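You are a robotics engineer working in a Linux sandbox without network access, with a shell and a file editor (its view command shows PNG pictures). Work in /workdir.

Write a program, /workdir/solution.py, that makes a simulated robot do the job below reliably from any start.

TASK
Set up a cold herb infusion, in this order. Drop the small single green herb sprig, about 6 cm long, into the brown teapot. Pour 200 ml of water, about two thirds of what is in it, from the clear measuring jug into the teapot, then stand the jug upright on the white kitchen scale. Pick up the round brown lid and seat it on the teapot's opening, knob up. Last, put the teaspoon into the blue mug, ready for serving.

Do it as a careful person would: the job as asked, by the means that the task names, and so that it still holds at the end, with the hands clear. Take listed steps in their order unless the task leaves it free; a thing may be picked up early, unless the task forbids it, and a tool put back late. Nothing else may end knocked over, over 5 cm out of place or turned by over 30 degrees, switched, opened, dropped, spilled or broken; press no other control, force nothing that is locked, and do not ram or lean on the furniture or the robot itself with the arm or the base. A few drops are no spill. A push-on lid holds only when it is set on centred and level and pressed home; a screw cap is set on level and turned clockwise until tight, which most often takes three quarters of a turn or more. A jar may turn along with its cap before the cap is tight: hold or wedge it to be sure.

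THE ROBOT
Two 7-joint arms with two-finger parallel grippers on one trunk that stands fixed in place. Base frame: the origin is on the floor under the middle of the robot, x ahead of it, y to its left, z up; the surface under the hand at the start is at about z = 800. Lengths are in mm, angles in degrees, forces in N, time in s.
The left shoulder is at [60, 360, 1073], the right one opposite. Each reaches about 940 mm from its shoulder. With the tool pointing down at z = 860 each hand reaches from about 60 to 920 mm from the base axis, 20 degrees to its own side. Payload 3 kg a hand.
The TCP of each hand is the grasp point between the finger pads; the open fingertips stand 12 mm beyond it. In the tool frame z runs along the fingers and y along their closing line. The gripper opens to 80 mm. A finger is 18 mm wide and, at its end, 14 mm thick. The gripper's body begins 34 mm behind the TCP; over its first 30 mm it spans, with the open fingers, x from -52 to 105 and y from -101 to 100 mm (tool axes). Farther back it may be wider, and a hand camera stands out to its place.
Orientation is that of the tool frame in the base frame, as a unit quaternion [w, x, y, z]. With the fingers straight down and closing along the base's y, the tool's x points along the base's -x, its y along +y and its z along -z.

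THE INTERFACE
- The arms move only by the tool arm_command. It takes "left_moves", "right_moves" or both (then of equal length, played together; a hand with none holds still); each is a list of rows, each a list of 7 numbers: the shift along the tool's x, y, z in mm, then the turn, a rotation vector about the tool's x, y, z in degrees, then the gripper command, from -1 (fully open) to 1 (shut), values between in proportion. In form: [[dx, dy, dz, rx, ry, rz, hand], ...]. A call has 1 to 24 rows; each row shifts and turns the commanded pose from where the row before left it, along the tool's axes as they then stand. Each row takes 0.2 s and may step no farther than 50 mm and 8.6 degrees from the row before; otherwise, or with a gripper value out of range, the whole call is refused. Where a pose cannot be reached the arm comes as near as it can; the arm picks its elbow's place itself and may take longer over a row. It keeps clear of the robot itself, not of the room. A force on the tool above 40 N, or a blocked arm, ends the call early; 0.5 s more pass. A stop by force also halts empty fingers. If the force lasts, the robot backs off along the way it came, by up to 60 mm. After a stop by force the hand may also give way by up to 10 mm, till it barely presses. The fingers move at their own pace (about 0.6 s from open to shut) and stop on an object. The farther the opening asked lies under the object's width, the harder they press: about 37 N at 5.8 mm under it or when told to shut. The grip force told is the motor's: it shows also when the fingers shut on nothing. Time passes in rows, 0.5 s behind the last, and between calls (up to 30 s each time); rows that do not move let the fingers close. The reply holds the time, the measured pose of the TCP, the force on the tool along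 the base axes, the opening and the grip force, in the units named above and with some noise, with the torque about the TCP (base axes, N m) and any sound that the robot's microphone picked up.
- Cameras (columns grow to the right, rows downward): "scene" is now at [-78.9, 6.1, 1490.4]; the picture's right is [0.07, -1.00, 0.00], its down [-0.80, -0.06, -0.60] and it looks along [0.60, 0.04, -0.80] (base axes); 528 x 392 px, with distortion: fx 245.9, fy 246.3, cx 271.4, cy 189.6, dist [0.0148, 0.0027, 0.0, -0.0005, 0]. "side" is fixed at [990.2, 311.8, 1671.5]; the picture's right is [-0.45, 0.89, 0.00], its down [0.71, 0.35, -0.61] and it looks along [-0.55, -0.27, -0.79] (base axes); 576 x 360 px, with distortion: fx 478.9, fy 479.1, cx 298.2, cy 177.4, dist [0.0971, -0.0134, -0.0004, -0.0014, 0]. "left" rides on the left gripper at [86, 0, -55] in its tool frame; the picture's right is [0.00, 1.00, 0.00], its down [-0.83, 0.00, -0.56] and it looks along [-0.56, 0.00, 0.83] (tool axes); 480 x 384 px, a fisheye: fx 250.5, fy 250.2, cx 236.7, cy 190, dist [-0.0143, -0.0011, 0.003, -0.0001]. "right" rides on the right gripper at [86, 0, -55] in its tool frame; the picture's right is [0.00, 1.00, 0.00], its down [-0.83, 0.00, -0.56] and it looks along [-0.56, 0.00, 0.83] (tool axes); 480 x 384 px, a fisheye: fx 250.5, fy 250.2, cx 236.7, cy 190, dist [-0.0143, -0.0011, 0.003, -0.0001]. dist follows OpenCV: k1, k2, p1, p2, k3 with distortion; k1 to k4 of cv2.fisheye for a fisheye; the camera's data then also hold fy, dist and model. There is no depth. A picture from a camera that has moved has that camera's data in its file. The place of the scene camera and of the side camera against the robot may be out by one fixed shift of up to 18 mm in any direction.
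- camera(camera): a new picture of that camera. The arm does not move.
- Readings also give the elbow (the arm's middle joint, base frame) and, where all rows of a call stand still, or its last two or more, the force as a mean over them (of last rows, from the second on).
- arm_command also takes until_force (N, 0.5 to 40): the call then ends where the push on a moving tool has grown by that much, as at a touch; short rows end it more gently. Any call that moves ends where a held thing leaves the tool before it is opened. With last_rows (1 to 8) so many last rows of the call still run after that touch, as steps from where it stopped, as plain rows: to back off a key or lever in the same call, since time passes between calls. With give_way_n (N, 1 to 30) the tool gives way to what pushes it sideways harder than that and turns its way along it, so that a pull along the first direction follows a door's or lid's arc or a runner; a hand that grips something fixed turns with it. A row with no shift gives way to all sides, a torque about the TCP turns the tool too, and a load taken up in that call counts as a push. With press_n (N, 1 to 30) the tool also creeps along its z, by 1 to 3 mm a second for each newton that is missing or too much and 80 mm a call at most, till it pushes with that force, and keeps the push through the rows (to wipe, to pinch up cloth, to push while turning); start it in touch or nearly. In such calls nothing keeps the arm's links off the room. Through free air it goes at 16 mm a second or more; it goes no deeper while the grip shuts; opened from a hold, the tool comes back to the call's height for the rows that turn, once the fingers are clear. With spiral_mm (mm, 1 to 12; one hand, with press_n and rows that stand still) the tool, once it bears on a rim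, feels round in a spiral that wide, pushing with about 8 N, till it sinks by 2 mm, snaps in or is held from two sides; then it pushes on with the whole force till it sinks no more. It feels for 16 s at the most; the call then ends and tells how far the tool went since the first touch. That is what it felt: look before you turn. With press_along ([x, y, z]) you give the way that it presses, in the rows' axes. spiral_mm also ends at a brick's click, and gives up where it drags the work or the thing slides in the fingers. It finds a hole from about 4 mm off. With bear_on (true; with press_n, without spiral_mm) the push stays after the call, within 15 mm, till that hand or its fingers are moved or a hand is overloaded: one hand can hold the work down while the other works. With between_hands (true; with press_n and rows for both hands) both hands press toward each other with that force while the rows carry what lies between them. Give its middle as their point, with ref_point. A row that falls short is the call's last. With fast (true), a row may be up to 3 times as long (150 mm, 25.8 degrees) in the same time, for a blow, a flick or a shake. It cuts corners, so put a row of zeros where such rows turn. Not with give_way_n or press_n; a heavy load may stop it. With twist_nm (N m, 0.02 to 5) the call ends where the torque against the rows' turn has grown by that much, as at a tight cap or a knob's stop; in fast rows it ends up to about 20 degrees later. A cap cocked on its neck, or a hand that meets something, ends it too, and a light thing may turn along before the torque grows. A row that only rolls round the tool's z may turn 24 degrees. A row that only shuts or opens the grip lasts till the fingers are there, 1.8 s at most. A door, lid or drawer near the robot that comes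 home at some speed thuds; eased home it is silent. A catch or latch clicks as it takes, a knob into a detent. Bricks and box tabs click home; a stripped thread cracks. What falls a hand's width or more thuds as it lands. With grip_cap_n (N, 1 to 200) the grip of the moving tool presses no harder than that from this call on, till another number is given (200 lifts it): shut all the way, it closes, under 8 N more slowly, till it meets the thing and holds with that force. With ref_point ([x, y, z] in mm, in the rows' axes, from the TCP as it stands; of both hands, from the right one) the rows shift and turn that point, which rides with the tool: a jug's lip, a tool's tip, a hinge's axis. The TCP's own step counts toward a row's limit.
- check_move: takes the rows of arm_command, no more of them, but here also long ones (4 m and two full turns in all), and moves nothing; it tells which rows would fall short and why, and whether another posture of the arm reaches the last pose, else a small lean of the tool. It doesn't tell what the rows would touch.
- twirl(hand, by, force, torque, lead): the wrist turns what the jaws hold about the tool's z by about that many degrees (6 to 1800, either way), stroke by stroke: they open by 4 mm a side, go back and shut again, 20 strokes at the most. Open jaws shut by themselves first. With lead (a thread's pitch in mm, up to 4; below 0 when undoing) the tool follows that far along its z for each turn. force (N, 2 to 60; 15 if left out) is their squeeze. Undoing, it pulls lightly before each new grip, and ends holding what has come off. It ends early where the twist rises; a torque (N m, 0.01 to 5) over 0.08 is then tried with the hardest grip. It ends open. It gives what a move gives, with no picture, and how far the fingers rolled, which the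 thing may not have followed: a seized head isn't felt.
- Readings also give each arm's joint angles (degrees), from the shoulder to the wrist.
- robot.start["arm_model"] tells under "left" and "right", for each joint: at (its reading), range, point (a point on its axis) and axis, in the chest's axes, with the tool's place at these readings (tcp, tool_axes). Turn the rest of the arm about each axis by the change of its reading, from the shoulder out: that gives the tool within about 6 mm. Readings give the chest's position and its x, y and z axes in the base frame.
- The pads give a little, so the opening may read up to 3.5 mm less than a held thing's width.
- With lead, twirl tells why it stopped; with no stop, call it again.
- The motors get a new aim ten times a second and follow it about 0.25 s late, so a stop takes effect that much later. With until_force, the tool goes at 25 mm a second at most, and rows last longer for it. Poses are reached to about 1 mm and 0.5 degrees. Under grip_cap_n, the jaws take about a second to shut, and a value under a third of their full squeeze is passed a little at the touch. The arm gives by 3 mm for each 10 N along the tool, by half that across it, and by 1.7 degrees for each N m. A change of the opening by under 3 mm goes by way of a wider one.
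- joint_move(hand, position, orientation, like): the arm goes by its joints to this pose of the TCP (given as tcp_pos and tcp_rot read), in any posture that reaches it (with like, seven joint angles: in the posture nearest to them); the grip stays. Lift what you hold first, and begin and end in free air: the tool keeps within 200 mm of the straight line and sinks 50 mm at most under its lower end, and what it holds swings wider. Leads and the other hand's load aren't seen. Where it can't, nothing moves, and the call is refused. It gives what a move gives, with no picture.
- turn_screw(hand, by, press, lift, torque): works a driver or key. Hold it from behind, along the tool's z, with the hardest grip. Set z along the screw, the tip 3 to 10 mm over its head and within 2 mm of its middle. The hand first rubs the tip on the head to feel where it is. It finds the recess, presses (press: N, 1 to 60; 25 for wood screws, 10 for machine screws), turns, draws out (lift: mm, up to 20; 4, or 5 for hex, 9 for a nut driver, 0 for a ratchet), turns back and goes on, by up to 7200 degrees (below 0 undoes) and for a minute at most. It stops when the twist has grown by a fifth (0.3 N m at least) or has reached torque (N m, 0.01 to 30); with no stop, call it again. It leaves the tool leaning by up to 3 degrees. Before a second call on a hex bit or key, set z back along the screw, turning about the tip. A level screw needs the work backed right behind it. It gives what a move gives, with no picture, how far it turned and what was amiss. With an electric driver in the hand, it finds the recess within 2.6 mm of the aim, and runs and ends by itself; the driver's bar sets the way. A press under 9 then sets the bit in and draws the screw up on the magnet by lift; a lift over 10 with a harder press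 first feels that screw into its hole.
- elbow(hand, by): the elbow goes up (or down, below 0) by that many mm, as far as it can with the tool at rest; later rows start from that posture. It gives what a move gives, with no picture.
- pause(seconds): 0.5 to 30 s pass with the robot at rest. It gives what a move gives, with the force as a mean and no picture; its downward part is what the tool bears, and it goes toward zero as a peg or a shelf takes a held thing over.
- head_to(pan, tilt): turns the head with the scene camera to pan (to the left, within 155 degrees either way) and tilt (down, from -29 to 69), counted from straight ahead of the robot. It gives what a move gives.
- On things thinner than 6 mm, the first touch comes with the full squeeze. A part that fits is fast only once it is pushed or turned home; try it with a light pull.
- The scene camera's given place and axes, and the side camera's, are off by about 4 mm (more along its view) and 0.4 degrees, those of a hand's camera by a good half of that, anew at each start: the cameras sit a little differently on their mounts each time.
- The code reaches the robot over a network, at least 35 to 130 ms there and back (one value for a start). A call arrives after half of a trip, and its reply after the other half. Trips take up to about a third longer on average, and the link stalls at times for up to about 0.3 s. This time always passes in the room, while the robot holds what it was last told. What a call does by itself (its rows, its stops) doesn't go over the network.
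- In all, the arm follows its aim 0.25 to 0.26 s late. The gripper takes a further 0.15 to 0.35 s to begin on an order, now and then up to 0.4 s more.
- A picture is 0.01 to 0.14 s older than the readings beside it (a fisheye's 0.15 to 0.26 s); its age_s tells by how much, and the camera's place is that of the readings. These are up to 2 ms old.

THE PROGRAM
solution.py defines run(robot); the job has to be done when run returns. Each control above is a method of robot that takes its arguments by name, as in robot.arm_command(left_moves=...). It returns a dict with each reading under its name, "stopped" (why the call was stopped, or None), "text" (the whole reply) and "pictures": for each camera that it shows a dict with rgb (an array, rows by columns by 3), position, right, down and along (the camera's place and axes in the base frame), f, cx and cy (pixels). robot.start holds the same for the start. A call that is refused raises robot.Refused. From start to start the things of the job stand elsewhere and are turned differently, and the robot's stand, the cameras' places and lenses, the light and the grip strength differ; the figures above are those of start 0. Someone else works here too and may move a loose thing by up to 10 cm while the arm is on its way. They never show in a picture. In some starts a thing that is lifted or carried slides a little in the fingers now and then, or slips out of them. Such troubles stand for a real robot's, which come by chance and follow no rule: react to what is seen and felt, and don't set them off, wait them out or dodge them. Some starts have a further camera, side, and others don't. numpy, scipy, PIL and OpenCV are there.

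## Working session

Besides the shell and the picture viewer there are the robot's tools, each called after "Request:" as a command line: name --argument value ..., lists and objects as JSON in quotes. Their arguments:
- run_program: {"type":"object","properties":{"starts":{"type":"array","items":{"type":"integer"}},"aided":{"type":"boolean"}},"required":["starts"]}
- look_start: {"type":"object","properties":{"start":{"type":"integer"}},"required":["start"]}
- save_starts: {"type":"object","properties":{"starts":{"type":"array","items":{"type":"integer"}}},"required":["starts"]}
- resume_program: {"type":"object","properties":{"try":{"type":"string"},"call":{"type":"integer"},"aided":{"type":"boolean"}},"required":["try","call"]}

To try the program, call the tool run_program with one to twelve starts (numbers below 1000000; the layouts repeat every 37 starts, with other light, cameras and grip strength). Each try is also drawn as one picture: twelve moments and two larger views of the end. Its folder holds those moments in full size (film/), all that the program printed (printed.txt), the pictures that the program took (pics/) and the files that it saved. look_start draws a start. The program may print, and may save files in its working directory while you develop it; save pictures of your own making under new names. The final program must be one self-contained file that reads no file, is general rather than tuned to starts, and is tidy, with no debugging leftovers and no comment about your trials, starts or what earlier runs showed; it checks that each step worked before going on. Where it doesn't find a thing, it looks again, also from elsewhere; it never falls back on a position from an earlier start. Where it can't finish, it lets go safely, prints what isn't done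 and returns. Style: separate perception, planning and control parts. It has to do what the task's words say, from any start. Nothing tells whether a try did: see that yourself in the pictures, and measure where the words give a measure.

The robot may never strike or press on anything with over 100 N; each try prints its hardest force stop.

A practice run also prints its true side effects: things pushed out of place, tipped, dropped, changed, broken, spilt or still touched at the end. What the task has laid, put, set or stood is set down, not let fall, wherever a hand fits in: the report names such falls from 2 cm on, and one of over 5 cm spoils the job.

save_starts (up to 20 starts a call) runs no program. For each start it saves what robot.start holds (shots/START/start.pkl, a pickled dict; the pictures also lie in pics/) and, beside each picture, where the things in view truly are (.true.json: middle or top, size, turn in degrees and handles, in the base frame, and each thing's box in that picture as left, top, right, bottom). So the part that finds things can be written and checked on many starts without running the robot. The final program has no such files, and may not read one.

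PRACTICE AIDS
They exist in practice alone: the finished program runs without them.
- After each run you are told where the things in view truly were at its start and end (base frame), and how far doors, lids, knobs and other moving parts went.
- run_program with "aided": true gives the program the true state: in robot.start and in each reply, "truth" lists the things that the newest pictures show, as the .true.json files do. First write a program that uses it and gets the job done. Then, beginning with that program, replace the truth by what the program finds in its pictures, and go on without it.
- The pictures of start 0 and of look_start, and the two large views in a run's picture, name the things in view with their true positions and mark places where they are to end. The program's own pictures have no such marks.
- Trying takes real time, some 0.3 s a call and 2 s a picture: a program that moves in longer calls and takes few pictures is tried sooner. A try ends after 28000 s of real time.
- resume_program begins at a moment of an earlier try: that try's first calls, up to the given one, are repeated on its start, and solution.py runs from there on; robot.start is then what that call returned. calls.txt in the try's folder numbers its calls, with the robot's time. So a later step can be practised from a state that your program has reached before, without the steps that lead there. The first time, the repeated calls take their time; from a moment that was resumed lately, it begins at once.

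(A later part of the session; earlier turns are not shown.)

```bash
cd /workdir/dev; cat src/d_control.py
```

```text
# ======================================================================================
# Control
# ======================================================================================

# Places of the TCP for looking at the whole table: x, y to the arm's own side, and the tool's lean.
SURVEY_Z, STEREO_BASE = TABLE_Z + 360, 60.0
SURVEYS = (((490, 290, 16), (680, 170, 0)), ((470, 130, 16), (660, 340, 8)))
HOME, PARKING = (500, 420, 16), (430, 640, 16)
ATTEMPTS = 8
GRIP_WIDTHS = {"sprig": (2, 50), "jug": (2, 7), "handle": (7, 14), "lid": (15, 23), "spoon": (1.2, 33)}
EMPTY_WIDTH = 0.8


class Setback(Exception):
    """A step did not go as planned, and may be tried again."""


class GiveUp(Exception):
    """The job cannot be finished."""


def required(plan, trouble):
    if plan is None:
        raise Setback(trouble)
    return plan


# What a hand holds, the pose and the width with which it took it up, and the opening that frees it.
Load = namedtuple("Load", "name rest width opening")


def play(paths, **options):
    """Sends each arm's poses as rows that run together. Returns why the robot stopped early, or None."""
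    arms = list(paths)
    paths = [np.vstack([arm.anchor, paths[arm]]) for arm in arms]
    for first in range(0, len(paths[0]) - 1, 24):
        parts = {arm: path[first:first + 25] for arm, path in zip(arms, paths)}
        moves = {arm.side + "_moves": arm.rows(part) for arm, part in parts.items()}
        reading = arms[0].robot.arm_command(**moves, **options)
        stopped = reading["stopped"]
        for arm, part in parts.items():
            arm.reading, arm.aim = reading, part[len(part) // 2]
            stopped = stopped or arm.falls_short(part[-1])
        if stopped:
            for arm in arms:
                arm.aim = arm.anchor = arm.measured()
            return stopped
    for arm, path in zip(arms, paths):
        arm.aim = arm.anchor = path[-1]
    return None


class Arm:
    """One arm with its gripper and camera. aim is the pose that it was last told to take, and anchor the
    best guess at the robot's own commanded pose, from which the next rows count."""

    def __init__(self, robot, side):
        self.robot, self.side = robot, side
        self.reading = start = robot.start
        self.chain = Chain(start["arm_model"][side], np.array(start["chest position"]), np.array(start["chest axes"]))
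        self.aim = np.zeros(7)
        self.aim = self.anchor = self.measured()
        self.asked_opening = self.opening
        self.load = None
        self.home = self.high_pose(*HOME)
        self.home_joints = self.chain.follow(self.joints, subdivide(np.array([[self.aim, self.home]]), 30, 10))[2][0]

    @property
    def joints(self):
        return np.array(self.reading[self.side + "_joint angles"])

    @property
    def opening(self):
        return self.reading[self.side + "_grip_width"]

    def measured(self):
        w, x, y, z = self.reading[self.side + "_tcp_rot"]
        axes = Rotation.from_quat([x, y, z, w]).as_matrix()
        return make_pose(self.reading[self.side + "_tcp_pos"], spin_of(axes, self.aim[3]), axes)

    def high_pose(self, x, y, lean):
        return make_pose((x, y if self.side == "left" else -y, SURVEY_Z), 0, turn(Y, lean) @ DOWN)

    def rows(self, path):
        axes = tool_axes(path)
        back = axes[:-1].swapaxes(1, 2)
        shifts = (back @ np.diff(path[:, :3], axis=0)[..., None])[..., 0]
        turns = Rotation.from_matrix(back @ axes[1:]).as_rotvec(degrees=True)
        grip = np.clip(1 - self.asked_opening / 40, -1, 1)
        return np.column_stack([shifts, turns, np.full(len(shifts), grip)]).tolist()

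    def play(self, poses, **options):
        stopped = play({self: poses}, **options)
        self.anchor = (self.aim + self.measured()) / 2
        return stopped

    def falls_short(self, pose):
        """Says so if the arm is not at the pose, even after a moment to catch up."""
        for _ in range(3):
            if np.linalg.norm(self.measured()[:3] - pose[:3]) < 8:
                return None
            self.reading = self.robot.pause(seconds=0.5)
        return "it falls short of its pose"

    def path(self, keys, step, turn_step):
        return subdivide(np.array([self.anchor, *keys]), step, turn_step)

    def check_load(self):
        if self.load and self.opening < EMPTY_WIDTH:
            name, self.load = self.load.name, None
            raise Setback(f"the {name} is no longer in the hand")

    def move(self, *keys, step=40.0, turn_step=8.0, **options):
        """Goes through the key poses, and checks that it got there with what it holds."""
        stopped = self.play(self.path(keys, step, turn_step), **options)
        self.check_load()
        if stopped:
            raise Setback(f"the {self.side} arm stopped ({stopped})")

    def lower(self, pose):
        """A slow move that gives up at any touch."""
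        self.move(pose, step=5, until_force=6)

    def touch(self, pose, force=4.0, step=2.0):
        """Creeps towards the pose until the hand feels a touch. Tells whether it did."""
        stopped = self.play(self.path([pose], step, 2), until_force=force)
        self.check_load()
        return stopped is not None

    def preset(self, opening):
        """Lets the fingers go to this opening during the next move."""
        self.asked_opening = opening

    def grasp(self, name):
        """Shuts the fingers, and checks that they hold something of the right width."""
        rest, opening = self.aim, self.asked_opening
        self.preset(0)
        self.play([self.anchor] * 3)
        width, (least, most) = self.opening, GRIP_WIDTHS[name]
        if not least <= width <= most:
            self.release(opening)
            raise Setback(f"the fingers missed the {name}: they shut to {width} mm")
        self.load = Load(name, rest, width, opening)

    def release(self, opening):
        self.load = None
        self.preset(opening)
        self.play([self.anchor] * 3)

    def set_down(self, rest):
        """Carries the load to where rest has it on the table, lowers it until it touches and lets go."""
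        if np.hypot(*(self.aim - rest)[:2]) > 15:
            high = max(self.aim[2], rest[2] + (0 if self.load.name in ("jug", "handle") else TRAVEL_Z - TABLE_Z))
            self.move(at_height(self.aim, high), at_height(rest, high), step=18, turn_step=5)
        self.move(at_height(rest, np.clip(self.aim[2], rest[2], rest[2] + 45)), step=18, turn_step=5)
        self.touch(rest, step=2.5)
        self.release(self.load.opening)

    def wait(self, seconds):
        self.reading = self.robot.pause(seconds=seconds)
        self.check_load()

    def rise(self, z=TRAVEL_Z, step=25.0):
        if self.aim[2] < z:
            self.move(at_height(self.aim, z), step=step)

    def withdraw(self):
        """Up out of the way. Fingers that lie level may be in the jug's handle, so they first back out."""
        if tool_axes(self.aim)[2, 2] > -0.5:
            self.play(self.path([backed_off(self.aim, HANDLE_CLAMP.entry)], 8, 8))
        for z, step in ((TRAVEL_Z, 15), (TRAVEL_Z + 115, 35)):
            if self.aim[2] < z:
                self.play(self.path([at_height(self.aim, z)], step, 8))
        if tool_axes(self.aim)[2, 2] > -0.5:
            self.play(self.path([self.home], 40, 8))

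    def go_home(self):
        """Back to the first posture, which also clears any drift of the elbow."""
        if np.allclose(self.aim, self.home):
            return
        self.withdraw()
        self.preset(80)
        x, y, z, w = Rotation.from_matrix(tool_axes(self.home)).as_quat()
        try:
            self.reading = self.robot.joint_move(hand=self.side, position=self.home[:3].tolist(),
                                                 orientation=[w, x, y, z], like=self.home_joints.tolist())
            self.aim = self.anchor = self.home
            if self.reading["stopped"]:
                self.aim = self.anchor = self.measured()
        except self.robot.Refused:
            self.play(self.path([self.home], 40, 8))

    def park(self):
        """Further out than home, so that the other arm has the whole table."""
        parking = self.high_pose(*PARKING)
        if not np.allclose(self.aim, parking):
            self.go_home()
            self.move(parking)

    def picture(self):
        """A picture is a little older than its readings, so the arm first comes to rest."""
        self.wait(0.5)
        return Picture(self.robot.camera(camera=self.side)["pictures"][self.side], self.measured(), self.opening)


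class BothHands:
    """The two hands that have taken hold of the standing jug. They move as one."""

    def __init__(self, left, right, stance):
        self.holds = {left: POUR_PINCH.as_taken(left.measured(), stance),
                      right: HANDLE_CLAMP.as_taken(right.measured(), stance)}
        self.trail = [stance]       # the stances passed so far

    def play(self, stances, step, turn_step, **options):
        path = subdivide(np.array(stances), step, turn_step)
        paths = {arm: hold.poses(path) for arm, hold in self.holds.items()}
        stopped = play(paths, **options)
        if not stopped:
            return path[-1], None
        misses = sum(np.linalg.norm(poses[:, :3] - arm.aim[:3], axis=1) for arm, poses in paths.items())
        return path[np.argmin(misses)], stopped

    def check_grips(self):
        """A grip that has changed gets a moment to settle."""
        for arm in self.holds:
            if abs(arm.opening - arm.load.width) > 2:
                arm.wait(2)
            if abs(arm.opening - arm.load.width) > 2:
                raise Setback(f"the grip on the {arm.load.name} has changed")

    def move(self, stance, step=15.0, turn_step=3.0):
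        reached, stopped = self.play([self.trail[-1], stance], step, turn_step)
        self.trail.append(reached)
        if stopped:
            raise Setback(f"the arms stopped with the jug ({stopped})")
        self.check_grips()

    def put_back(self):
        """Back along the way that the jug came."""
        start = self.trail[0]
        above = raised(start, min(start[2] + 15, self.trail[-1][2]))
        stopped = self.play([*self.trail[:0:-1], above], 15, 3)[1]
        if stopped:
            raise Setback(f"the arms stopped on the way back ({stopped})")
        self.play([above, start], 2, 1, until_force=12)


class Job:
    """The steps of the job, each with a check of its result."""

    def __init__(self, robot):
        self.left, self.right = self.arms = Arm(robot, "left"), Arm(robot, "right")
        self.arm = self.left    # the one at work
        self.things = {}        # where each thing stands, or stood before it was picked up
        self.clutter = None
        self.placed = set()     # what has been let go of at its goal, and what it rests on
        self.attempt = 0        # how often the present step has failed
        self.final_tilt, self.poured = FINAL_TILT, False

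    # ---- Looking ---------------------------------------------------------------------

    def survey(self, *needed):
        """Finds the things and the clutter from above; looks from elsewhere if one is missing."""
        kept = {name: thing for name, thing in self.things.items() if name in self.placed}
        pictures = []
        for spots in SURVEYS:
            for arm in self.arms:
                arm.go_home()
            for arm in self.arms:
                for (x, y, lean), further in product(spots, (0, STEREO_BASE)):
                    arm.move(arm.high_pose(x + further, y, lean))
                    pictures.append(arm.picture())
                arm.move(arm.home)
            found = {name: locate(name, pictures[::2]) for name in BULK if name not in self.placed}
            self.things = {**kept, **{name: thing for name, thing in found.items() if thing}}
            missing = [name for name in needed if name not in self.things]
            if not missing:
                self.clutter = Clutter(pictures, self.things)
                return
        raise GiveUp("cannot find the " + " or the ".join(missing))

    def sight(self, name, picture):
        return required(locate(name, [picture], self.things[name]), f"the {name} is no longer where it was")

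    def confirm(self, name, picture):
        """Measures a thing once more, and checks that it has stayed in its place."""
        seen = self.sight(name, picture)
        moved, slant = seen.distance_to(self.things[name]), seen.distance_to(Thing(*picture.position[:2]))
        if moved > 10 + 0.05 * slant:       # a slanting view is less exact
            raise Setback(f"the {name} is {moved:.0f} mm from where it was")
        return seen

    def spin_for(self, arm, name, lookout, near, unlike=None):
        spin = plan_spin(arm, self.obstacles(), lambda spin: [lookout(self.things[name], spin)], near, unlike)
        return required(spin, f"there is no room to look at the {name}")

    def follow(self, arm, name, lookout, **pace):
        """Goes to the lookout pose for a thing and measures it, again if it was not where expected."""
        for _ in range(4):
            before = self.things[name]
            arm.move(lookout(before), **pace)
            self.things[name] = self.sight(name, arm.picture())
            if self.things[name].distance_to(before) < 12:
                return self.things[name]
        raise Setback(f"the {name} does not stay in one place")

    def inspect(self, arm, name, lookout, judge, near=None):
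        """Judges a result at a thing from a lookout, and from a second side if the first does not show it."""
        thing, spin = self.things[name], None
        arm.preset(70)
        for _ in range(2):
            spin = self.spin_for(arm, name, lookout, arm.aim[3] if near is None else near, unlike=spin)
            arm.move(lookout(thing, spin))
            picture = arm.picture()
            seen = thing if name in self.placed else locate(name, [picture], thing)
            verdict = seen and judge(picture, seen)
            if verdict:
                return verdict
        return False

    def obstacles(self, *without):
        return Obstacles(self.things, self.clutter, [*without, *(arm.load.name for arm in self.arms if arm.load)])

    def use(self, arm):
        self.arm = arm
        (self.right if arm is self.left else self.left).park()
        return arm

    # ---- Picking up and putting back -------------------------------------------------

    def pick(self, name, planner, arms):
        """Grasps a thing that lies on the table, looking again at each stage on the way to it."""
        def plan(candidates):
            grasp = required(planner(candidates, self.obstacles(name), self.things[name]),
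                             f"there is no room to grasp the {name}")
            grasp.arm.preset(grasp.opening)
            return grasp

        grasp = plan(arms)
        arm = self.use(grasp.arm)
        spin = plan_spin(arm, self.obstacles(name), near=grasp.pose[3],
< truncated lines 344-353 >
...=3, step=0.5):
            arm.move(shifted(arm.aim, 0.6 * Z))
        arm.grasp(name)
        back, pose = turn(Z, -planned_for.yaw), arm.measured()
        return arm, Hold(back @ (pose[:3] - thing.point((0, 0, 0))), back @ tool_axes(pose))

    def recover(self):
        """Puts back what the hands hold and takes them out of the way."""
        if self.left.load and self.right.load:      # the jug needs only one of them for that
            self.right.release(self.right.load.opening)
        for arm in sorted((self.right, self.left), key=lambda arm: arm.load is not None):
            for where_it_was in (True, False):
                try:
                    if arm.load:
                        arm.set_down(arm.load.rest if where_it_was else at_height(arm.aim, arm.load.rest[2]))
                except Setback as why:
                    print(f"While putting a thing back: {why}.")
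            if arm.load:
                arm.release(arm.load.opening)
            arm.go_home()

    def over_pot(self, arm, low_z, beyond):
        """Carries what the hand holds to the teapot and measures its mouth. Returns the hand's spin."""
        pot = self.things["teapot"]
        arm.rise(TRAVEL_Z + 15)
        spin = plan_spin(arm, self.obstacles("teapot"), near=arm.aim[3], path=lambda spin: [
            pot_lookout(pot, spin, beyond), *(make_pose((pot.x, pot.y, z), spin) for z in (TRAVEL_Z, low_z))])
        required(spin, "the teapot is out of reach")
        self.follow(arm, "teapot", lambda pot: pot_lookout(pot, spin, beyond), step=18)
        return spin

    # ---- The sprig -------------------------------------------------------------------

    def jug_blocks_sprig(self):
        """Whether the full jug leaves no grasp of the sprig, or only a poor one that keeps failing."""
        def best_merit(*without):
            grasp = plan_sprig_grasp(self.arms, self.obstacles("sprig", *without), self.things["sprig"])
            return grasp.merit if grasp else -np.inf

        crowded = best_merit()
        return (crowded == -np.inf or self.attempt >= 3) and best_merit("jug") > crowded + 0.5

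    def drop_sprig(self):
        self.survey("sprig", "teapot")
        if self.jug_blocks_sprig():
            self.measure_jug()
            jug, spots = self.things["jug"], spots_aside(self.left, self.obstacles("jug"), self.things["sprig"], True)
            self.shift_jug([standing(jug._replace(x=x, y=y)) for x, y, _ in spots])
            self.survey("sprig", "teapot")
        arm, _ = self.pick("sprig", plan_sprig_grasp, self.arms)
        arm.move(shifted(arm.aim, 60 * Z), step=12)
        release_z = TABLE_Z + POT_HEIGHT - 2
        spin, pot = self.over_pot(arm, release_z, beyond=0), self.things["teapot"]
        arm.move(make_pose((pot.x, pot.y, release_z + 40), spin), step=25)
        arm.lower(make_pose((pot.x, pot.y, release_z), spin))
        arm.release(40)
        self.placed.add("sprig")
        arm.move(shifted(arm.aim, 35 * Z), step=12)
        arm.rise()

    def sprig_is_done(self):
        if self.inspect(self.arm, "teapot", pot_lookout, sprig_is_in):
            self.placed.add("sprig")
        elif "sprig" in self.placed:
            # It was let go inside the mouth, so it can only be out of sight in there unless it shows elsewhere.
            self.placed.remove("sprig")
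            self.survey("teapot")
            if "sprig" not in self.things:
                self.placed.add("sprig")
        if "sprig" in self.placed:
            self.things.pop("sprig", None)
        return "sprig" in self.placed

    # ---- The water -------------------------------------------------------------------

    def measure_jug(self):
        """Looking at the jug from two opposite sides cancels the camera's error."""
        arm, jug = self.use(self.left), self.things["jug"]
        spin = plan_spin(arm, self.obstacles(), near=-90, path=lambda spin: [
            jug_lookout(jug, spin + further) for further in (0, 60, 120, 180)])
        required(spin, "there is no room to look at the jug")
        first = self.follow(arm, "jug", lambda jug: jug_lookout(jug, spin))
        arm.move(jug_lookout(first, spin + 180))
        second = self.confirm("jug", arm.picture())
        yaw = first.yaw + wrap(second.yaw - first.yaw) / 2
        self.things["jug"] = Thing((first.x + second.x) / 2, (first.y + second.y) / 2, yaw)

    def pinch_jug(self, hold, stance):
        arm = self.left
        high, before, grasp = hold.approach(stance)
        arm.preset(hold.opening)
        arm.move(high, before)
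        if "jug" not in self.placed:
            self.confirm("jug", arm.picture())
        arm.move(grasp, step=4, until_force=4)
        arm.grasp("jug")

    def carry_jug(self, route):
        """Takes the pinched jug along the route, up to the point over its end."""
        self.left.move(*route.hold.poses(route.stances[1:-1]), step=12, turn_step=5)

    def let_go_of_jug(self, route):
        """Lowers the jug onto what is under it, and draws the fingers out."""
        arm, end = self.left, route.stances[-1]
        rest = route.hold.poses(end)
        arm.move(at_height(rest, min(arm.aim[2], rest[2] + 35)), step=12)
        if not arm.touch(shifted(rest, -6 * Z), step=2):
            raise Setback("the jug met nothing to stand on")
        arm.release(route.hold.opening)
        self.things["jug"] = Thing(*end[[0, 1, 3, 2]])
        arm.move(backed_off(arm.aim, route.hold.entry), step=15)
        arm.rise(TRAVEL_Z + 40)

    def shift_jug(self, goals):
        route = required(plan_jug_shift(self.left, self.obstacles("jug", "scale" * ("jug" in self.placed)), self.things["jug"], goals),
                         "there is no room to shift the jug")
        self.pinch_jug(route.hold, route.stances[0])
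        self.carry_jug(route)
        self.let_go_of_jug(route)
        self.placed.discard("jug")

    def plan_pour(self):
        """How both hands can pour from where the jug stands, if there is good room for it."""
        if "jug" in self.placed:
            return None
        jug = self.things["jug"]
        start = standing(jug._replace(yaw=wrap(jug.yaw + 180) - 180))
        pours = plan_pours(self.arms, self.obstacles("jug"), [start], self.things["teapot"])
        return pours[0] if pours else None

    def clamp_handle(self, stance):
        """The gap in the handle is narrow. If the fingers touch its side, they try again a little aside."""
        arm = self.right
        high, before, grasp = HANDLE_CLAMP.approach(stance)
        arm.preset(HANDLE_CLAMP.opening)
        arm.move(high, shifted(before, 50 * Z))
        arm.lower(before)
        for aside in (0, 2, -2, 4, -4):
            shift = aside * heading(stance[3])
            arm.move(shifted(before, shift), step=8)
            if not arm.touch(shifted(grasp, shift), force=3.5):
                return arm.grasp("handle")
            arm.move(shifted(before, shift), step=8)
        raise Setback("the fingers do not pass through the jug's handle")

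    def pour(self, pour):
        """Lifts the jug with both hands, tips it in stages and puts it back."""
        hands, pot = BothHands(self.left, self.right, pour.start), self.things["teapot"]
        try:
            hands.move(raised(pour.start, CARRY_Z), step=12)
            hands.move(short_of_pouring(pot, pour.yaw))
            self.confirm("teapot", self.left.picture())
            for tilt in (0, 20, 40, 52):
                hands.move(pouring(pot, pour.yaw, tilt))
            for tilt in (62, 68, self.final_tilt):      # gently while the water runs
                hands.move(pouring(pot, pour.yaw, tilt), turn_step=0.5)
            self.left.wait(4)
            self.poured = True
        finally:
            hands.put_back()
        self.right.release(HANDLE_CLAMP.opening)
        self.right.park()

    def stand_jug(self, start):
        arm, scale = self.left, self.things["scale"]
        route = required(plan_jug_stand(arm, self.obstacles("scale"), POUR_PINCH, start, scale),
                         "there is no way to the scale")
        self.carry_jug(route)
        self.confirm("scale", arm.picture())
        self.let_go_of_jug(route)
        self.placed |= {"jug", "scale"}

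    def pour_water(self):
        self.survey("jug", "teapot", "scale")
        arm = self.use(self.left)
        for name, lookout in (("scale", table_lookout), ("teapot", pot_lookout)):
            if name not in self.placed:
                spin = self.spin_for(arm, name, lookout, near=0)
                self.follow(arm, name, lambda thing: lookout(thing, spin))
        arm.move(make_pose((*self.things["jug"][:2], TRAVEL_Z + 80), spin))
        if "jug" not in self.placed:
            self.measure_jug()
        pour = self.plan_pour()
        if pour is None or pour.margin < 10 or pour.clearance < 10:
            self.shift_jug(pouring_places(self.arms, self.obstacles("jug"), self.things["teapot"]))
            self.measure_jug()
            pour = required(self.plan_pour(), "there is no way to pour from where the jug stands")
        self.pinch_jug(POUR_PINCH, pour.start)
        if not self.poured:
            self.clamp_handle(pour.start)
            self.pour(pour)
        self.stand_jug(pour.start)

    def water_is_done(self):
        """The scale tells how much is left in the jug. If that is too much, the next pour goes steeper."""
        if not (self.poured and "jug" in self.placed):
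            return False
        weight = self.inspect(self.left, "scale", display_lookout, read_scale, near=self.things["scale"].yaw)
        if not weight:
            print("The jug was felt to stand on the scale, but the display cannot be read.")
            return True
        print(f"The scale shows {weight} g: about {200 + FINAL_WEIGHT - weight} ml have left the jug.")
        if weight > FINAL_WEIGHT + WEIGHT_TOLERANCE:
            # A new pinch may hold the jug a little differently, so the tilt is made up only in part.
            self.final_tilt += min(0.5 * (weight - FINAL_WEIGHT) / GRAMS_PER_DEGREE, 1.0)
            self.poured = False
        return self.poured

    # ---- The lid ---------------------------------------------------------------------

    def seat_lid(self):
        self.survey("lid", "teapot")
        arm, hold = self.pick("lid", plan_lid_grasp, self.arms)
        seat_z = TABLE_Z + LID_SEAT_HEIGHT + hold.place[2]
        arm.move(shifted(arm.aim, 60 * Z), step=12)
        # The same camera measures the lid in the hand and the mouth, so that its own error cancels.
        offset = (hold.place + lid_slip(arm.picture(), hold)) * (1, 1, 0) @ hold.axes
        spin, pot = self.over_pot(arm, seat_z, beyond=52), self.things["teapot"]
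        seat = make_pose(np.array([pot.x, pot.y, seat_z]) + turn(Z, spin) @ DOWN @ offset, spin)
        arm.move(shifted(seat, 30 * Z), step=25)
        if not arm.touch(shifted(seat, -8 * Z), force=6):
            raise Setback("the lid met no teapot")
        if arm.aim[2] > seat_z + 5:
            raise Setback(f"the lid stops {arm.aim[2] - seat_z:.0f} mm above its seat")
        arm.release(44)
        self.things["lid"] = pot._replace(z=TABLE_Z + LID_SEAT_HEIGHT)
        self.placed |= {"lid", "teapot"}
        arm.rise()

    def lid_is_done(self):
        if "lid" in self.placed and not self.inspect(self.arm, "teapot", pot_lookout, mouth_is_shut):
            self.placed -= {"lid", "teapot"}
        return "lid" in self.placed

    # ---- The spoon -------------------------------------------------------------------

    def take_spoon(self, planner):
        arm, hold = self.pick("spoon", planner, [self.right])
        arm.move(shifted(arm.aim, 130 * Z), step=15)
        arm.rise(TRAVEL_Z + 30)
        return Hold(hold.place * (1, 0, 1), hold.axes)      # the fingers have centred it

    def set_spoon_aside(self, hold):
        """Sets the spoon down in a free place, where it can be grasped better."""
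        rest = plan_spoon_rest(self.right, self.obstacles(), hold)
        self.right.set_down(required(rest, "there is no free place for the spoon"))

    def serve_spoon(self):
        arm = self.right
        self.survey("spoon", "mug")
        grasp = plan_serving_grasp([arm], self.obstacles("spoon"), self.things["spoon"])
        if grasp is None or grasp.clearance < 9:
            self.set_spoon_aside(self.take_spoon(plan_shifting_grasp))
            self.survey("spoon", "mug")
        hold = self.take_spoon(plan_serving_grasp)
        spin = self.spin_for(arm, "mug", mug_lookout, near=arm.aim[3])
        mug = self.follow(arm, "mug", lambda mug: mug_lookout(mug, spin), step=25)
        path = plan_spoon_stand(arm, self.obstacles("mug"), mug, hold)
        if path is None:
            self.set_spoon_aside(hold)
            raise Setback("the spoon could not go into the mug as it was held")
        high, entry, low = path
        arm.move(high, entry, step=20)
        if arm.touch(low, force=2.5, step=3) and arm.aim[2] > low[2] + 10:
            raise Setback(f"the spoon stops {arm.aim[2] - low[2]:.0f} mm above the mug's floor")
        arm.release(15)
        self.placed.add("spoon")
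        del self.things["spoon"]
        arm.move(shifted(arm.aim, 70 * Z), step=8)
        arm.rise(TRAVEL_Z + 40)

    def spoon_is_done(self):
        if "spoon" in self.placed and not self.inspect(self.right, "mug", rim_lookout, spoon_is_in):
            self.placed.remove("spoon")
        return "spoon" in self.placed

    # ---- The whole job ---------------------------------------------------------------

    def guarded(self, action):
        """The action's result, or None after a setback."""
        try:
            return action()
        except Setback as why:
            print(f"Setback: {why}.")
            self.recover()
            return None

    def accomplish(self, step, is_done):
        done = False
        for self.attempt in range(ATTEMPTS):
            if done is not None:        # if only the check was cut short, only the check is repeated
                self.guarded(step)
            done = self.guarded(is_done)
            if done:
                return
        raise GiveUp(f"{ATTEMPTS} attempts did not do it")


def run(robot):
    job = Job(robot)
    steps = [("the sprig into the teapot", job.drop_sprig, job.sprig_is_done),
             ("200 ml of water into the teapot and the jug onto the scale", job.pour_water, job.water_is_done),
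             ("the lid onto the teapot", job.seat_lid, job.lid_is_done),
             ("the teaspoon into the mug", job.serve_spoon, job.spoon_is_done)]
    try:
        while steps:
            job.accomplish(*steps[0][1:])
            steps.pop(0)
        print("All four steps are done.")
    except Exception as why:        # whatever stops the job, the hands still let go safely
        print(f"Stopping: {why}. Not done: " + "; ".join(step[0] for step in steps) + ".")
    job.recover()
```

```bash
cd /workdir/dev; cat src/c_planning.py
```

```text
# ======================================================================================
# Planning
# ======================================================================================

TRAVEL_Z = TABLE_Z + 200        # TCP height at which the fingers pass over all of the job's things
ELBOW_STRAIGHT = 27.0           # reading of the fourth joint at full stretch
GOOD_MARGIN, LEAST_MARGIN = 18.0, 2.0   # distance from the joint limits
DEXTERITY_DEGREES = 500.0       # turns the arm's manipulability into such a distance
TIP_GAP = 2.2                   # the fingertips close this far above the table


class Chain:
    """Kinematics of one arm. Like the robot, it follows a path with the least joint motion."""

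    def __init__(self, model, chest, chest_axes):
        self.zero = np.array(model["at"])
        self.limits = np.array(model["range"])
        self.limits[3, 0] = ELBOW_STRAIGHT
        self.points = np.array(model["point"]) @ chest_axes + chest
        axes = np.array(model["axis"]) @ chest_axes
        self.axes = axes / np.linalg.norm(axes, axis=1, keepdims=True)
        self.tcp = np.array(model["tcp"]) @ chest_axes + chest
        self.tool = (np.array(model["tool_axes"]) @ chest_axes).T

    def forward(self, joints):
        """TCP position, tool axes and each joint's point and axis, for postures (n, 7)."""
        rotation, shift = np.tile(np.eye(3), (len(joints), 1, 1)), np.zeros((len(joints), 3))
        points, axes = [], []
        for point, axis, angle in zip(self.points, self.axes, (joints - self.zero).T):
            points.append(rotation @ point + shift)
            axes.append(rotation @ axis)
            rotation = rotation @ Rotation.from_rotvec(angle[:, None] * axis, degrees=True).as_matrix()
            shift = points[-1] - rotation @ point
        return rotation @ self.tcp + shift, rotation @ self.tool, np.stack(points, 1), np.stack(axes, 1)

    def follow(self, joints, poses):
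        """Tracks paths (n, m, 7). Returns each path's least distance from a joint limit or a singular
        posture (negative if it is out of reach), the joints' points at every pose, and the last postures."""
        joints = np.tile(np.asarray(joints, float), (len(poses), 1))
        margin, trace = np.full(len(poses), np.inf), []
        for goal, goal_axes in zip(poses[..., :3].swapaxes(0, 1), tool_axes(poses).swapaxes(0, 1)):
            for _ in range(3):
                tcp, tool, points, axes = self.forward(joints)
                twist = Rotation.from_matrix(goal_axes @ tool.swapaxes(1, 2)).as_rotvec()
                error = np.hstack([(goal - tcp) / 1000, twist])
                jacobian = np.concatenate([np.cross(axes, (tcp[:, None] - points) / 1000), axes], 2)
                gram = jacobian.swapaxes(1, 2) @ jacobian + 1e-4 * np.eye(6)
                step = (jacobian @ np.linalg.solve(gram, error[..., None]))[..., 0]
                joints += np.clip(np.degrees(step), -25, 25)
            room = np.minimum(joints - self.limits[:, 0], self.limits[:, 1] - joints).min(1)
            room = np.minimum(room, DEXTERITY_DEGREES * np.sqrt(np.linalg.det(gram)))
            missed = np.linalg.norm(goal - tcp, axis=1)
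            margin = np.minimum(margin, np.where(missed > 10, np.minimum(room, -missed), room))
            trace.append(points)
        return margin, np.stack(trace, 1), joints


HAND_BODY = np.vstack([
    grid_points((-21, 0, 21), np.linspace(-101, 101, 15), (-35,)),
    grid_points((-27, 27), np.linspace(-103, 103, 11), (-68,)),
    grid_points((-32, 32), np.linspace(-104, 104, 9), (-110,)),
    grid_points((-52,), (-18, 0, 18), (-46, -82)),
    grid_points((55,), (0,), (-78,)),
    grid_points((76, 94, 110), (-18, 0, 18), (-52, -80)),
    *[48 * heading(np.arange(0, 360, 45)) + z * Z for z in (-140, -190, -240)],
])
JUG_BODY = np.vstack([
    *[np.interp(z, (0, JUG_HEIGHT), (JUG_FOOT, JUG_RIM)) * heading(np.arange(0, 360, 20)) + z * Z
      for z in np.linspace(0, JUG_HEIGHT, 6)],
    25 * heading(np.arange(0, 360, 45)),
    [JUG_LIP, (0, 0, 0), (100, 0, 30), (101, 0, 55), (101, 0, 80), (101, 0, 105), (100, 0, 130)],
])


def finger_points(opening):
    return np.vstack([grid_points((-9, 9), (-opening / 2 - out, opening / 2 + out), (z,))
                      for out, z in ((14, FINGERTIP), (17, -6), (27, -25))])


class Obstacles:
    """Distances to the known things and to the clutter."""

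    def __init__(self, things, clutter, without=()):
        self.clutter = clutter
        self.cylinders = [(*thing.point((along, across, height)), radius)
                          for name, thing in things.items() if name not in without
                          for along, across, radius, height in BULK[name]]

    def distance(self, points):
        points = points.astype(np.float32)
        nearest = self.clutter.distance(points)
        for x, y, top, radius in np.float32(self.cylinders):
            beside = np.hypot(points[..., 0] - x, points[..., 1] - y) - radius
            above = points[..., 2] - top
            apart = np.hypot(np.maximum(beside, 0), np.maximum(above, 0))
            nearest = np.minimum(nearest, apart + np.minimum(np.maximum(beside, above), 0))
        return nearest

    def clearance(self, poses, points):
        """Least distance of points that ride with the tool, (k, 3) or (n, k, 3), on paths (n, m, 7)."""
        points = np.broadcast_to(points, (len(poses), *np.shape(points)[-2:]))
        least = []
        for batch in np.array_split(np.arange(len(poses)), 1 + len(poses) // 40):
            placed = points[batch, None] @ tool_axes(poses[batch]).swapaxes(-1, -2) + poses[batch, :, None, :3]
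            least.append(self.distance(placed).min(axis=(1, 2)))
        return np.concatenate(least)


Rating = namedtuple("Rating", "margin clearance")


def rate(arm, paths, obstacles, opening):
    """Joint margin and clearance of the arm on each path (n, keys, 7), starting where it is now. A path that
    is out of reach has no clearance."""
    paths = np.asarray(paths)
    poses = subdivide(np.concatenate([np.tile(arm.aim, (len(paths), 1, 1)), paths], 1), 60, 20)
    margin, joints, _ = arm.chain.follow(arm.joints, poses)
    clearance = np.full(len(paths), -np.inf)
    ok = margin >= LEAST_MARGIN
    if ok.any():
        poses, wrist, elbow = poses[ok], joints[ok][:, :, 5], joints[ok][:, :, 3]
        forearm = np.stack([wrist + share * (elbow - wrist) for share in (0, 0.25, 0.5)], 2)
        lowest = (poses[..., 2:3] + tool_axes(poses)[..., 2, :] @ HAND_BODY.T).min(axis=(1, 2))
        clearance[ok] = np.min([obstacles.clearance(poses, np.vstack([HAND_BODY, finger_points(opening)])),
                                obstacles.distance(forearm).min(axis=(1, 2)) - 80,
                                2 * (lowest - TABLE_Z)], axis=0)
    return Rating(margin, clearance)


def rate_with_load(arm, paths, obstacles, opening, holds, body, carried):
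    """Like rate, also for the held thing's body between the keys given by the slice carried."""
    paths = np.array(paths)
    margin, clearance = rate(arm, paths, obstacles, opening)
    ok = np.isfinite(clearance)
    if ok.any():
        points = np.array([(body - hold.place) @ hold.axes for hold in holds])[ok]
        room = obstacles.clearance(subdivide(paths[ok, carried], 30, 15), points)
        clearance[ok] = np.minimum(clearance[ok], 2 * room)     # a load is meant to come close to its goal
    return Rating(margin, clearance)


def merit(rating, good_clearance):
    """At most 2, for a path with plenty of room; it falls ever faster as room runs out."""
    shortfall = (np.clip(1 - rating.margin / GOOD_MARGIN, 0, None) ** 2 / 2
                 + np.clip(1 - rating.clearance / good_clearance, 0, None) ** 2 * 2)
    return 2 - shortfall


def best_of(options, merits, rating):
    """The option of most merit among those that are in reach and touch nothing, or None."""
    merits = np.where(rating.clearance > 0, merits, -np.inf)
    return options[np.argmax(merits)] if np.isfinite(merits.max()) else None


def spins_like(spin, period=360):
    """All spins that equal the given one, up to the period, and that a wrist might reach."""
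    return np.arange((spin + 290) % period - 290, 290, period)


def held_pose(place, axes, hold, near_spin):
    """Tool pose that puts a held thing at place with the given axes."""
    tool = axes @ hold.axes
    return make_pose(place + axes @ hold.place, spin_of(tool, near_spin), tool)


# ---- Looking -------------------------------------------------------------------------

def viewpoint(target, distance, spin):
    """Pose from which the hand camera sees the target from nearly above, in the free middle of its picture."""
    axes = turn(Z, spin) @ turn(Y, 12) @ DOWN
    sight = turn(Z, spin) @ turn(Y, -8) @ -Z
    return make_pose(target - distance * sight - axes @ HAND_CAMERA, spin, axes)


def table_lookout(thing, spin):
    return viewpoint(thing.point((0, 0, 0)), 290, spin)


def jug_lookout(jug, spin):
    return viewpoint(jug.point((0, 0, 100)), 265, spin)


def pot_lookout(pot, spin, beyond=52.0):
    """Pose from which the camera sees the whole mouth; the hand stands beyond it by enough to look past the lid."""
    return make_pose(np.array([pot.x, pot.y, TRAVEL_Z + 15]) + beyond * heading(spin), spin)


def mug_lookout(mug, spin):
    """Pose from which the camera sees the mug beside the held spoon."""
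    return make_pose(np.array([mug.x, mug.y, TRAVEL_Z + 50]) + 45 * heading(spin) + 85 * heading(spin + 90), spin)


def rim_lookout(mug, spin):
    return viewpoint(mug.point((0, 0, MUG_HEIGHT)), 260, spin)


def display_lookout(scale, spin):
    return viewpoint(scale.point(DISPLAY_MIDDLE), 270, spin)


def plan_spin(arm, obstacles, path, near, unlike=None):
    """The spin with which the arm has most room on path(spin); preferably near one spin and unlike another."""
    spins = np.arange(-180, 181, 15)
    rating = rate(arm, [path(spin) for spin in spins], obstacles, arm.opening if arm.load else arm.asked_opening)
    merits = merit(rating, 40) - np.abs(spins - near) / 3000
    if unlike is not None:
        merits -= 0.5 * (np.abs(wrap(spins - unlike)) < 60)
    return best_of(spins, merits, rating)


# ---- Grasping and setting aside ------------------------------------------------------

Grasp = namedtuple("Grasp", "arm pose opening merit clearance")


def from_above(pose):
    return [at_height(pose, TRAVEL_Z + 30), at_height(pose, TRAVEL_Z - 20), pose]


def low_grip(spot, pitch, spin, gap):
    """Tool pose with the fingertips astride a spot of the table, leaning by pitch about their closing line."""
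    axes = turn(Z, spin) @ turn(Y, pitch) @ DOWN
    depth = -(finger_points(0) @ axes[2]).min()
    return make_pose(spot - 8 * axes[:, 2] * (1, 1, 0) + (depth + gap) * Z, spin, axes)


def best_grasp(arms, obstacles, options, opening, good_clearance=22.0):
    """The best of the options (pose, penalty) for any of the arms, approached from above."""
    paths = np.array([from_above(pose) for pose, _ in options])
    penalties = np.array([penalty for _, penalty in options])
    grasps = []
    for arm in arms:
        rating = rate(arm, paths, obstacles, opening)
        stretch = np.linalg.norm(paths[:, -1, :3] - arm.chain.points[0], axis=1)
        turning = np.abs(paths[:, -1, 3] - arm.aim[3])
        merits = merit(rating, good_clearance) - penalties - turning / 3000 - stretch / 5000
        k = best_of(range(len(paths)), merits, rating)
        if k is not None:
            grasps.append(Grasp(arm, paths[k, -1], opening, merits[k], rating.clearance[k]))
    return max(grasps, key=lambda grasp: grasp.merit, default=None)


def plan_sprig_grasp(arms, obstacles, sprig):
    """Best upright and square to the stem. Leaning fingertips are low only at one corner and may climb onto
    a leaf, and fingers that shut nearly along the stem may flick it away: these are for tight places."""
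    grasps = []
    for skews, opening in (((-15, 0, 15), 54), ((-75, -60, -45, -30, 30, 45, 60, 75, 90), 76)):
        options = [(low_grip(sprig.point((0, 0, 0)), pitch, spin, 0 if pitch else TIP_GAP),
                    (skew / 70) ** 2 + (abs(skew) > 45) + 0.7 * (pitch != 0) + (pitch / 120) ** 2)
                   for skew, pitch in product(skews, range(-45, 46, 15)) for spin in spins_like(sprig.yaw + skew, 180)]
        grasps.append(best_grasp(arms, obstacles, options, opening))
    return max(filter(None, grasps), key=lambda grasp: grasp.merit, default=None)


def plan_lid_grasp(arms, obstacles, lid):
    place = lid.point((0, 0, LID_HEIGHT - 2))
    return best_grasp(arms, obstacles, [(make_pose(place, spin), 0) for spin in range(-210, 211, 15)], opening=44)


def free_spots(obstacles, spots, bonus=0.0):
    """The spots, put on the table and sorted by how much bare and free room is round them."""
    spots = spots * (1, 1, 0) + TABLE_Z * Z
    appeal = np.minimum(obstacles.distance(spots + 5 * Z), 150) + 3 * np.minimum(obstacles.clutter.bare_radius(spots), 70)
    on_table = spots[:, 0] > obstacles.clutter.table_edge + 80
    return spots[on_table][np.argsort(-(appeal + bonus)[on_table])]


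def spots_aside(arm, obstacles, thing, keep_away=False):
    """Free spots on the arm's side of the table, best near the thing or best well away from it."""
    edge, side = obstacles.clutter.table_edge, np.sign(arm.home[1])
    spots = grid_points(edge + np.arange(100, 301, 25), side * np.arange(-75, 451, 25), (TABLE_Z,))
    apart = np.linalg.norm(spots - thing.point((0, 0, 0)), axis=1)
    return free_spots(obstacles, spots, 3 * np.minimum(apart, 200) * keep_away - 0.15 * apart)


# ---- The jug -------------------------------------------------------------------------
# The left hand pinches the jug's wall, far above the water. To lift the jug and pour, the right hand also
# clamps the top of the handle from the side; either grip can bear the jug alone. One hand by itself lifts
# the jug no higher than its way needs.
# A stance is a vector of 5: the middle of the jug's foot, its yaw, which is not wrapped, and its tilt.

CARRY_Z = TABLE_Z + POT_HEIGHT + 35     # height of the jug's foot on its way to the teapot
LIFTS = (12.0, 32.0, 55.0, CARRY_Z - TABLE_Z)
FLOW = -heading(-14.0)                  # in the jug's axes; off the spout by enough to lift the camera clear
TILT_AXIS = np.cross(Z, FLOW)
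LIP_BEHIND = 10.0                       # the lip stays this far behind the middle of the mouth,
POUR_TILTS = (0.0, 20.0, 40.0, 55.0, 65.0, 76.0)
LIP_ABOVE = (177.0, 132.0, 78.0, 42.0, 29.0, 22.0)          # and this high over it at those tilts

# What stays in a tipped jug depends only on the tilt. With 200 of its 300 ml gone, the jug weighs 260 g.
FINAL_TILT, FINAL_WEIGHT, GRAMS_PER_DEGREE, WEIGHT_TOLERANCE = 73.7, 260, 13.0, 15


def standing(jug):
    return np.array([jug.x, jug.y, jug.z, jug.yaw, 0.0])


def raised(stance, z):
    return np.r_[stance[:2], z, stance[3:]]


def pouring(pot, yaw, tilt):
    """The jug tipped by tilt with its lip over the teapot's mouth."""
    lip = pot.point((0, 0, POT_HEIGHT + np.interp(tilt, POUR_TILTS, LIP_ABOVE)))
    return np.r_[lip - turn(Z, yaw) @ (LIP_BEHIND * FLOW + turn(TILT_AXIS, tilt) @ JUG_LIP), yaw, tilt]


def short_of_pouring(pot, yaw):
    """Here the left camera sees the teapot's mouth past the jug's glass."""
    offset = 65 * heading(POUR_PINCH.spin) + 2.2 * POUR_PINCH.place * (1, 1, 0)
    return np.r_[np.array([pot.x, pot.y, CARRY_Z]) + turn(Z, yaw) @ offset, yaw, 0.0]


class JugHold(namedtuple("JugHold", "place axes spin opening entry")):
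    """A hold of the jug, with the hand's spin at a yaw of 0, and the opening and the distance with which the
    fingers slide in."""

    def poses(self, stances):
        """The tool's poses for stances (..., 5)."""
        flat = np.reshape(stances, (-1, 5))
        tilts, which = np.unique(flat[:, 4], return_inverse=True)
        poses = np.array([held_pose(0, turn(TILT_AXIS, tilt), self, self.spin) for tilt in tilts])[which]
        poses[:, :3] = flat[:, :3] + Rotation.from_euler("z", flat[:, 3:4], degrees=True).apply(poses[:, :3])
        poses[:, 3] += flat[:, 3]
        return poses.reshape(*np.shape(stances)[:-1], 7)

    def approach(self, stance):
        """The way down to the standing jug, and in along the fingers."""
        grasp = self.poses(stance)
        before = backed_off(grasp, self.entry)
        return [at_height(before, TRAVEL_Z + 90), before, grasp]

    def as_taken(self, pose, stance):
        """The hold that a hand at this pose really has of the standing jug."""
        back = turn(Z, -stance[3])
        return self._replace(place=back @ (pose[:3] - stance[:3]), axes=back @ tool_axes(pose))


def wall_pinch(azimuth, spin):
    """A pinch of the wall at an azimuth from the handle; the spin is square to that."""
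    axes = turn(heading(azimuth + 90), JUG_WALL_SLOPE) @ turn(Z, spin) @ DOWN
    return JugHold(55.6 * heading(azimuth) + 114 * Z, axes, spin, 34.0, 55.0)


POUR_PINCH = wall_pinch(-80, 10)
HANDLE_CLAMP = JugHold(np.array([72.0, -1.0, 134.5]), np.column_stack([heading(-14), Z, heading(-104)]),
                       spin=166, opening=26.0, entry=36.0)

Route = namedtuple("Route", "hold stances")         # how one hand takes the jug from the first stance to the last
Pour = namedtuple("Pour", "start yaw margin clearance")


def plan_pours(arms, obstacles, starts, pot):
    """For each stance from which both hands can pour, the best way to do it; the best of all first."""
    options = list(product(starts, np.arange(-152, -119, 8)))
    routes = np.array([[start, raised(start, CARRY_Z), short_of_pouring(pot, yaw),
                        *(pouring(pot, yaw, tilt) for tilt in POUR_TILTS)] for start, yaw in options])
    ratings = []
    for arm, hold in zip(arms, (POUR_PINCH, HANDLE_CLAMP)):
        paths = np.concatenate([[hold.approach(start)[:-1] for start, _ in options], hold.poses(routes)], 1)
        ratings.append(rate_with_load(arm, paths, obstacles, hold.opening, [hold] * len(paths), JUG_BODY,
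                                      slice(3, None)))
    margins, rooms = np.minimum(*ratings)
    # Two arms on one jug have to keep well away from their limits.
    merits = sum(merit(rating, 22) for rating in ratings) + np.minimum(margins, 12) / 4
    best = {}
    for k in np.argsort(-merits):
        if rooms[k] > 0:
            best.setdefault(tuple(options[k][0]), Pour(*options[k], margins[k], rooms[k]))
    return list(best.values())


def pouring_places(arms, obstacles, pot):
    """Free places for the jug, with its handle towards the robot, from which both hands can pour."""
    spots = free_spots(obstacles, grid_points(pot.x + np.arange(-220, -69, 30), pot.y + np.arange(155, 276, 30), (0,)))
    starts = [np.r_[spot, yaw, 0.0] for spot in spots[:20] for yaw in (-182, -172, -162)]
    return [pour.start for pour in plan_pours(arms, obstacles, starts, pot)]


def one_hand_routes(start, goal):
    """Ways for the upright jug at each height, turning on the way or at the end, each with a penalty."""
    for (rank, lift), turned in product(enumerate(LIFTS), (0, 1)):
        z = max(start[2], goal[2]) + lift
        first, last = raised(start, z), raised(goal, z)
        between = np.r_[last[:3], (first, last)[turned][3:]]
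        yield np.vstack([start, np.linspace(first, between, 4), np.linspace(between, last, 4)[1:], goal]), 0.5 * rank


def best_route(arm, obstacles, options):
    """The best route for options (hold, start, goal, penalty)."""
    routes, penalties = zip(*[(Route(hold, stances), penalty + more + abs(goal[3] - start[3]) / 2500)
                              for hold, start, goal, penalty in options
                              for stances, more in one_hand_routes(start, goal)])
    paths = [np.vstack([[arm.aim] * 2 if arm.load else hold.approach(stances[0])[:-1], hold.poses(stances)])
             for hold, stances in routes]
    rating = rate_with_load(arm, paths, obstacles, POUR_PINCH.opening, [hold for hold, _ in routes], JUG_BODY,
                            slice(3, -1))
    return best_of(routes, merit(rating, 36) - penalties, rating)


def plan_jug_shift(arm, obstacles, jug, goals):
    """A pinch, and a route to the first of the goals that has one."""
    holds = [wall_pinch(azimuth, azimuth + side) for azimuth in (-110, -80, -50, 50, 80, 110) for side in (90, -90)]
    for goal in goals[:6]:
        route = best_route(arm, obstacles, [
            (hold, standing(jug._replace(yaw=spin - hold.spin)), np.r_[goal[:3], end - hold.spin, 0.0], 0)
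            for hold in holds for spin in spins_like(jug.yaw + hold.spin) for end in spins_like(goal[3] + hold.spin)
            if abs(end - spin) < 270])
        if route:
            return route
    return None


def plan_jug_stand(arm, obstacles, hold, start, scale):
    """A route that stands the held jug on the scale, best with its handle off the display."""
    return best_route(arm, obstacles, [
        (hold, start, np.r_[scale.point(PAN_MIDDLE), yaw, 0.0], 0.1 * (abs(wrap(yaw - scale.yaw)) > 135))
        for yaw in start[3] + np.arange(-120, 121, 20)])


# ---- The spoon -----------------------------------------------------------------------

SPOON_OPENING = 26.0
SPOON_WAIST = -18.0     # here the handle arches high enough off the table for a firm grip
SPOON_BODY = np.vstack([SPOON_PROFILE * (1, side, 1) for side in (1, -1)])


def spoon_grip(spoon, along, pitch, spin):
    """Tool pose with the fingertips astride the spoon, along mm from its middle. With a positive pitch
    the fingers point towards the bowl."""
    gap = np.clip(np.interp(along - 5, *SPOON_PROFILE[:, ::2].T) - 4, -1, TIP_GAP)
    return low_grip(spoon.point((along, 0, 0)), -pitch * np.sign(heading(spin) @ heading(spoon.yaw)), spin, gap)


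def plan_serving_grasp(arms, obstacles, spoon):
    """A slanted grasp of the handle, from which the spoon can be stood in the mug."""
    slants = ((14, 180), (22, 180), (30, 180), (36, 180), (14, 0), (20, 0))
    options = [(spoon_grip(spoon, SPOON_WAIST, pitch, spin), abs(pitch - 30) / 50)
               for pitch, facing in slants for spin in spins_like(spoon.yaw + facing)]
    return best_grasp(arms, obstacles, options, SPOON_OPENING, good_clearance=18)


def plan_shifting_grasp(arms, obstacles, spoon):
    """Any grasp that lifts the spoon out of a tight place."""
    places = {SPOON_WAIST: 0.0, -35: 0.15, -55: 0.4, 0: 0.3, 46: 0.4}       # with how much less sure they hold
    options = [(spoon_grip(spoon, along, pitch, spin), places[along] + (skew / 35) ** 2 + (pitch / 100) ** 2)
               for along, pitch, skew in product(places, range(-45, 46, 15), range(-30, 31, 15))
               for spin in spins_like(spoon.yaw + skew, 180)]
    return best_grasp(arms, obstacles, options, opening=38, good_clearance=16)


def plan_spoon_rest(arm, obstacles, hold):
    """Pose that sets the held spoon down on a free part of the table, turned so that the best grasp has room."""
    paths = []
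    for spot, yaw in product(spots_aside(arm, obstacles, Thing(*arm.aim[:2]))[:16], range(0, 360, 30)):
        rest = held_pose(spot, turn(Z, yaw), hold, arm.aim[3])
        high = at_height(rest, arm.aim[2])
        regrasp = spoon_grip(Thing(*spot[:2], yaw), SPOON_WAIST, 30, rest[3] + wrap(yaw + 180 - rest[3]))
        paths.append([arm.aim, high, rest, high, *from_above(regrasp)])
    rating = rate_with_load(arm, paths, obstacles, 44, [hold] * len(paths), SPOON_BODY, slice(0, 3))
    return best_of([path[2] for path in paths], merit(rating, 80), rating)


def spoon_path(mug, azimuth, lean, hold, near_spin):
    """Tool poses that bring the spoon's tip down over the middle of the mug's mouth and slide it to the floor,
    with the handle leaning towards azimuth."""
    axes = turn(Z, azimuth + 180) @ turn(Y, 90 - lean)
    aside = (MUG_HEIGHT / 2 * np.tan(np.radians(lean)) - 2) * heading(azimuth)
    tips = mug.point(grid_points((0,), (0,), (MUG_HEIGHT + 55, MUG_HEIGHT + 12, MUG_FLOOR + 4)))
    tips[-1] -= aside
    return [held_pose(tip - SPOON_TIP * axes[:, 0], axes, hold, near_spin) for tip in tips]


def plan_spoon_stand(arm, obstacles, mug, hold):
    """The best of the paths that lower the held spoon into the mug."""
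    paths, penalties = [], []
    for azimuth, lean in product(range(0, 360, 15), (15, 22)):
        for spin in spins_like(spoon_path(mug, azimuth, lean, hold, 0)[0][3]):
            paths.append(spoon_path(mug, azimuth, lean, hold, spin))
            over_handle = abs(wrap(azimuth - mug.yaw)) < 40
            penalties.append(abs(spin - arm.aim[3]) / 2500 + (22 - lean) / 60 + 0.3 * over_handle)
    margin, clearance = rate(arm, paths, obstacles, SPOON_OPENING)
    # The fingers reach into the mug, but the rest of the hand has to stay clear of it.
    over_mug = Obstacles({"mug": mug}, obstacles.clutter).clearance(np.array(paths), HAND_BODY)
    rating = Rating(margin, np.minimum(clearance, 2 * over_mug))
    return best_of(paths, merit(rating, 24) - penalties, rating)
```

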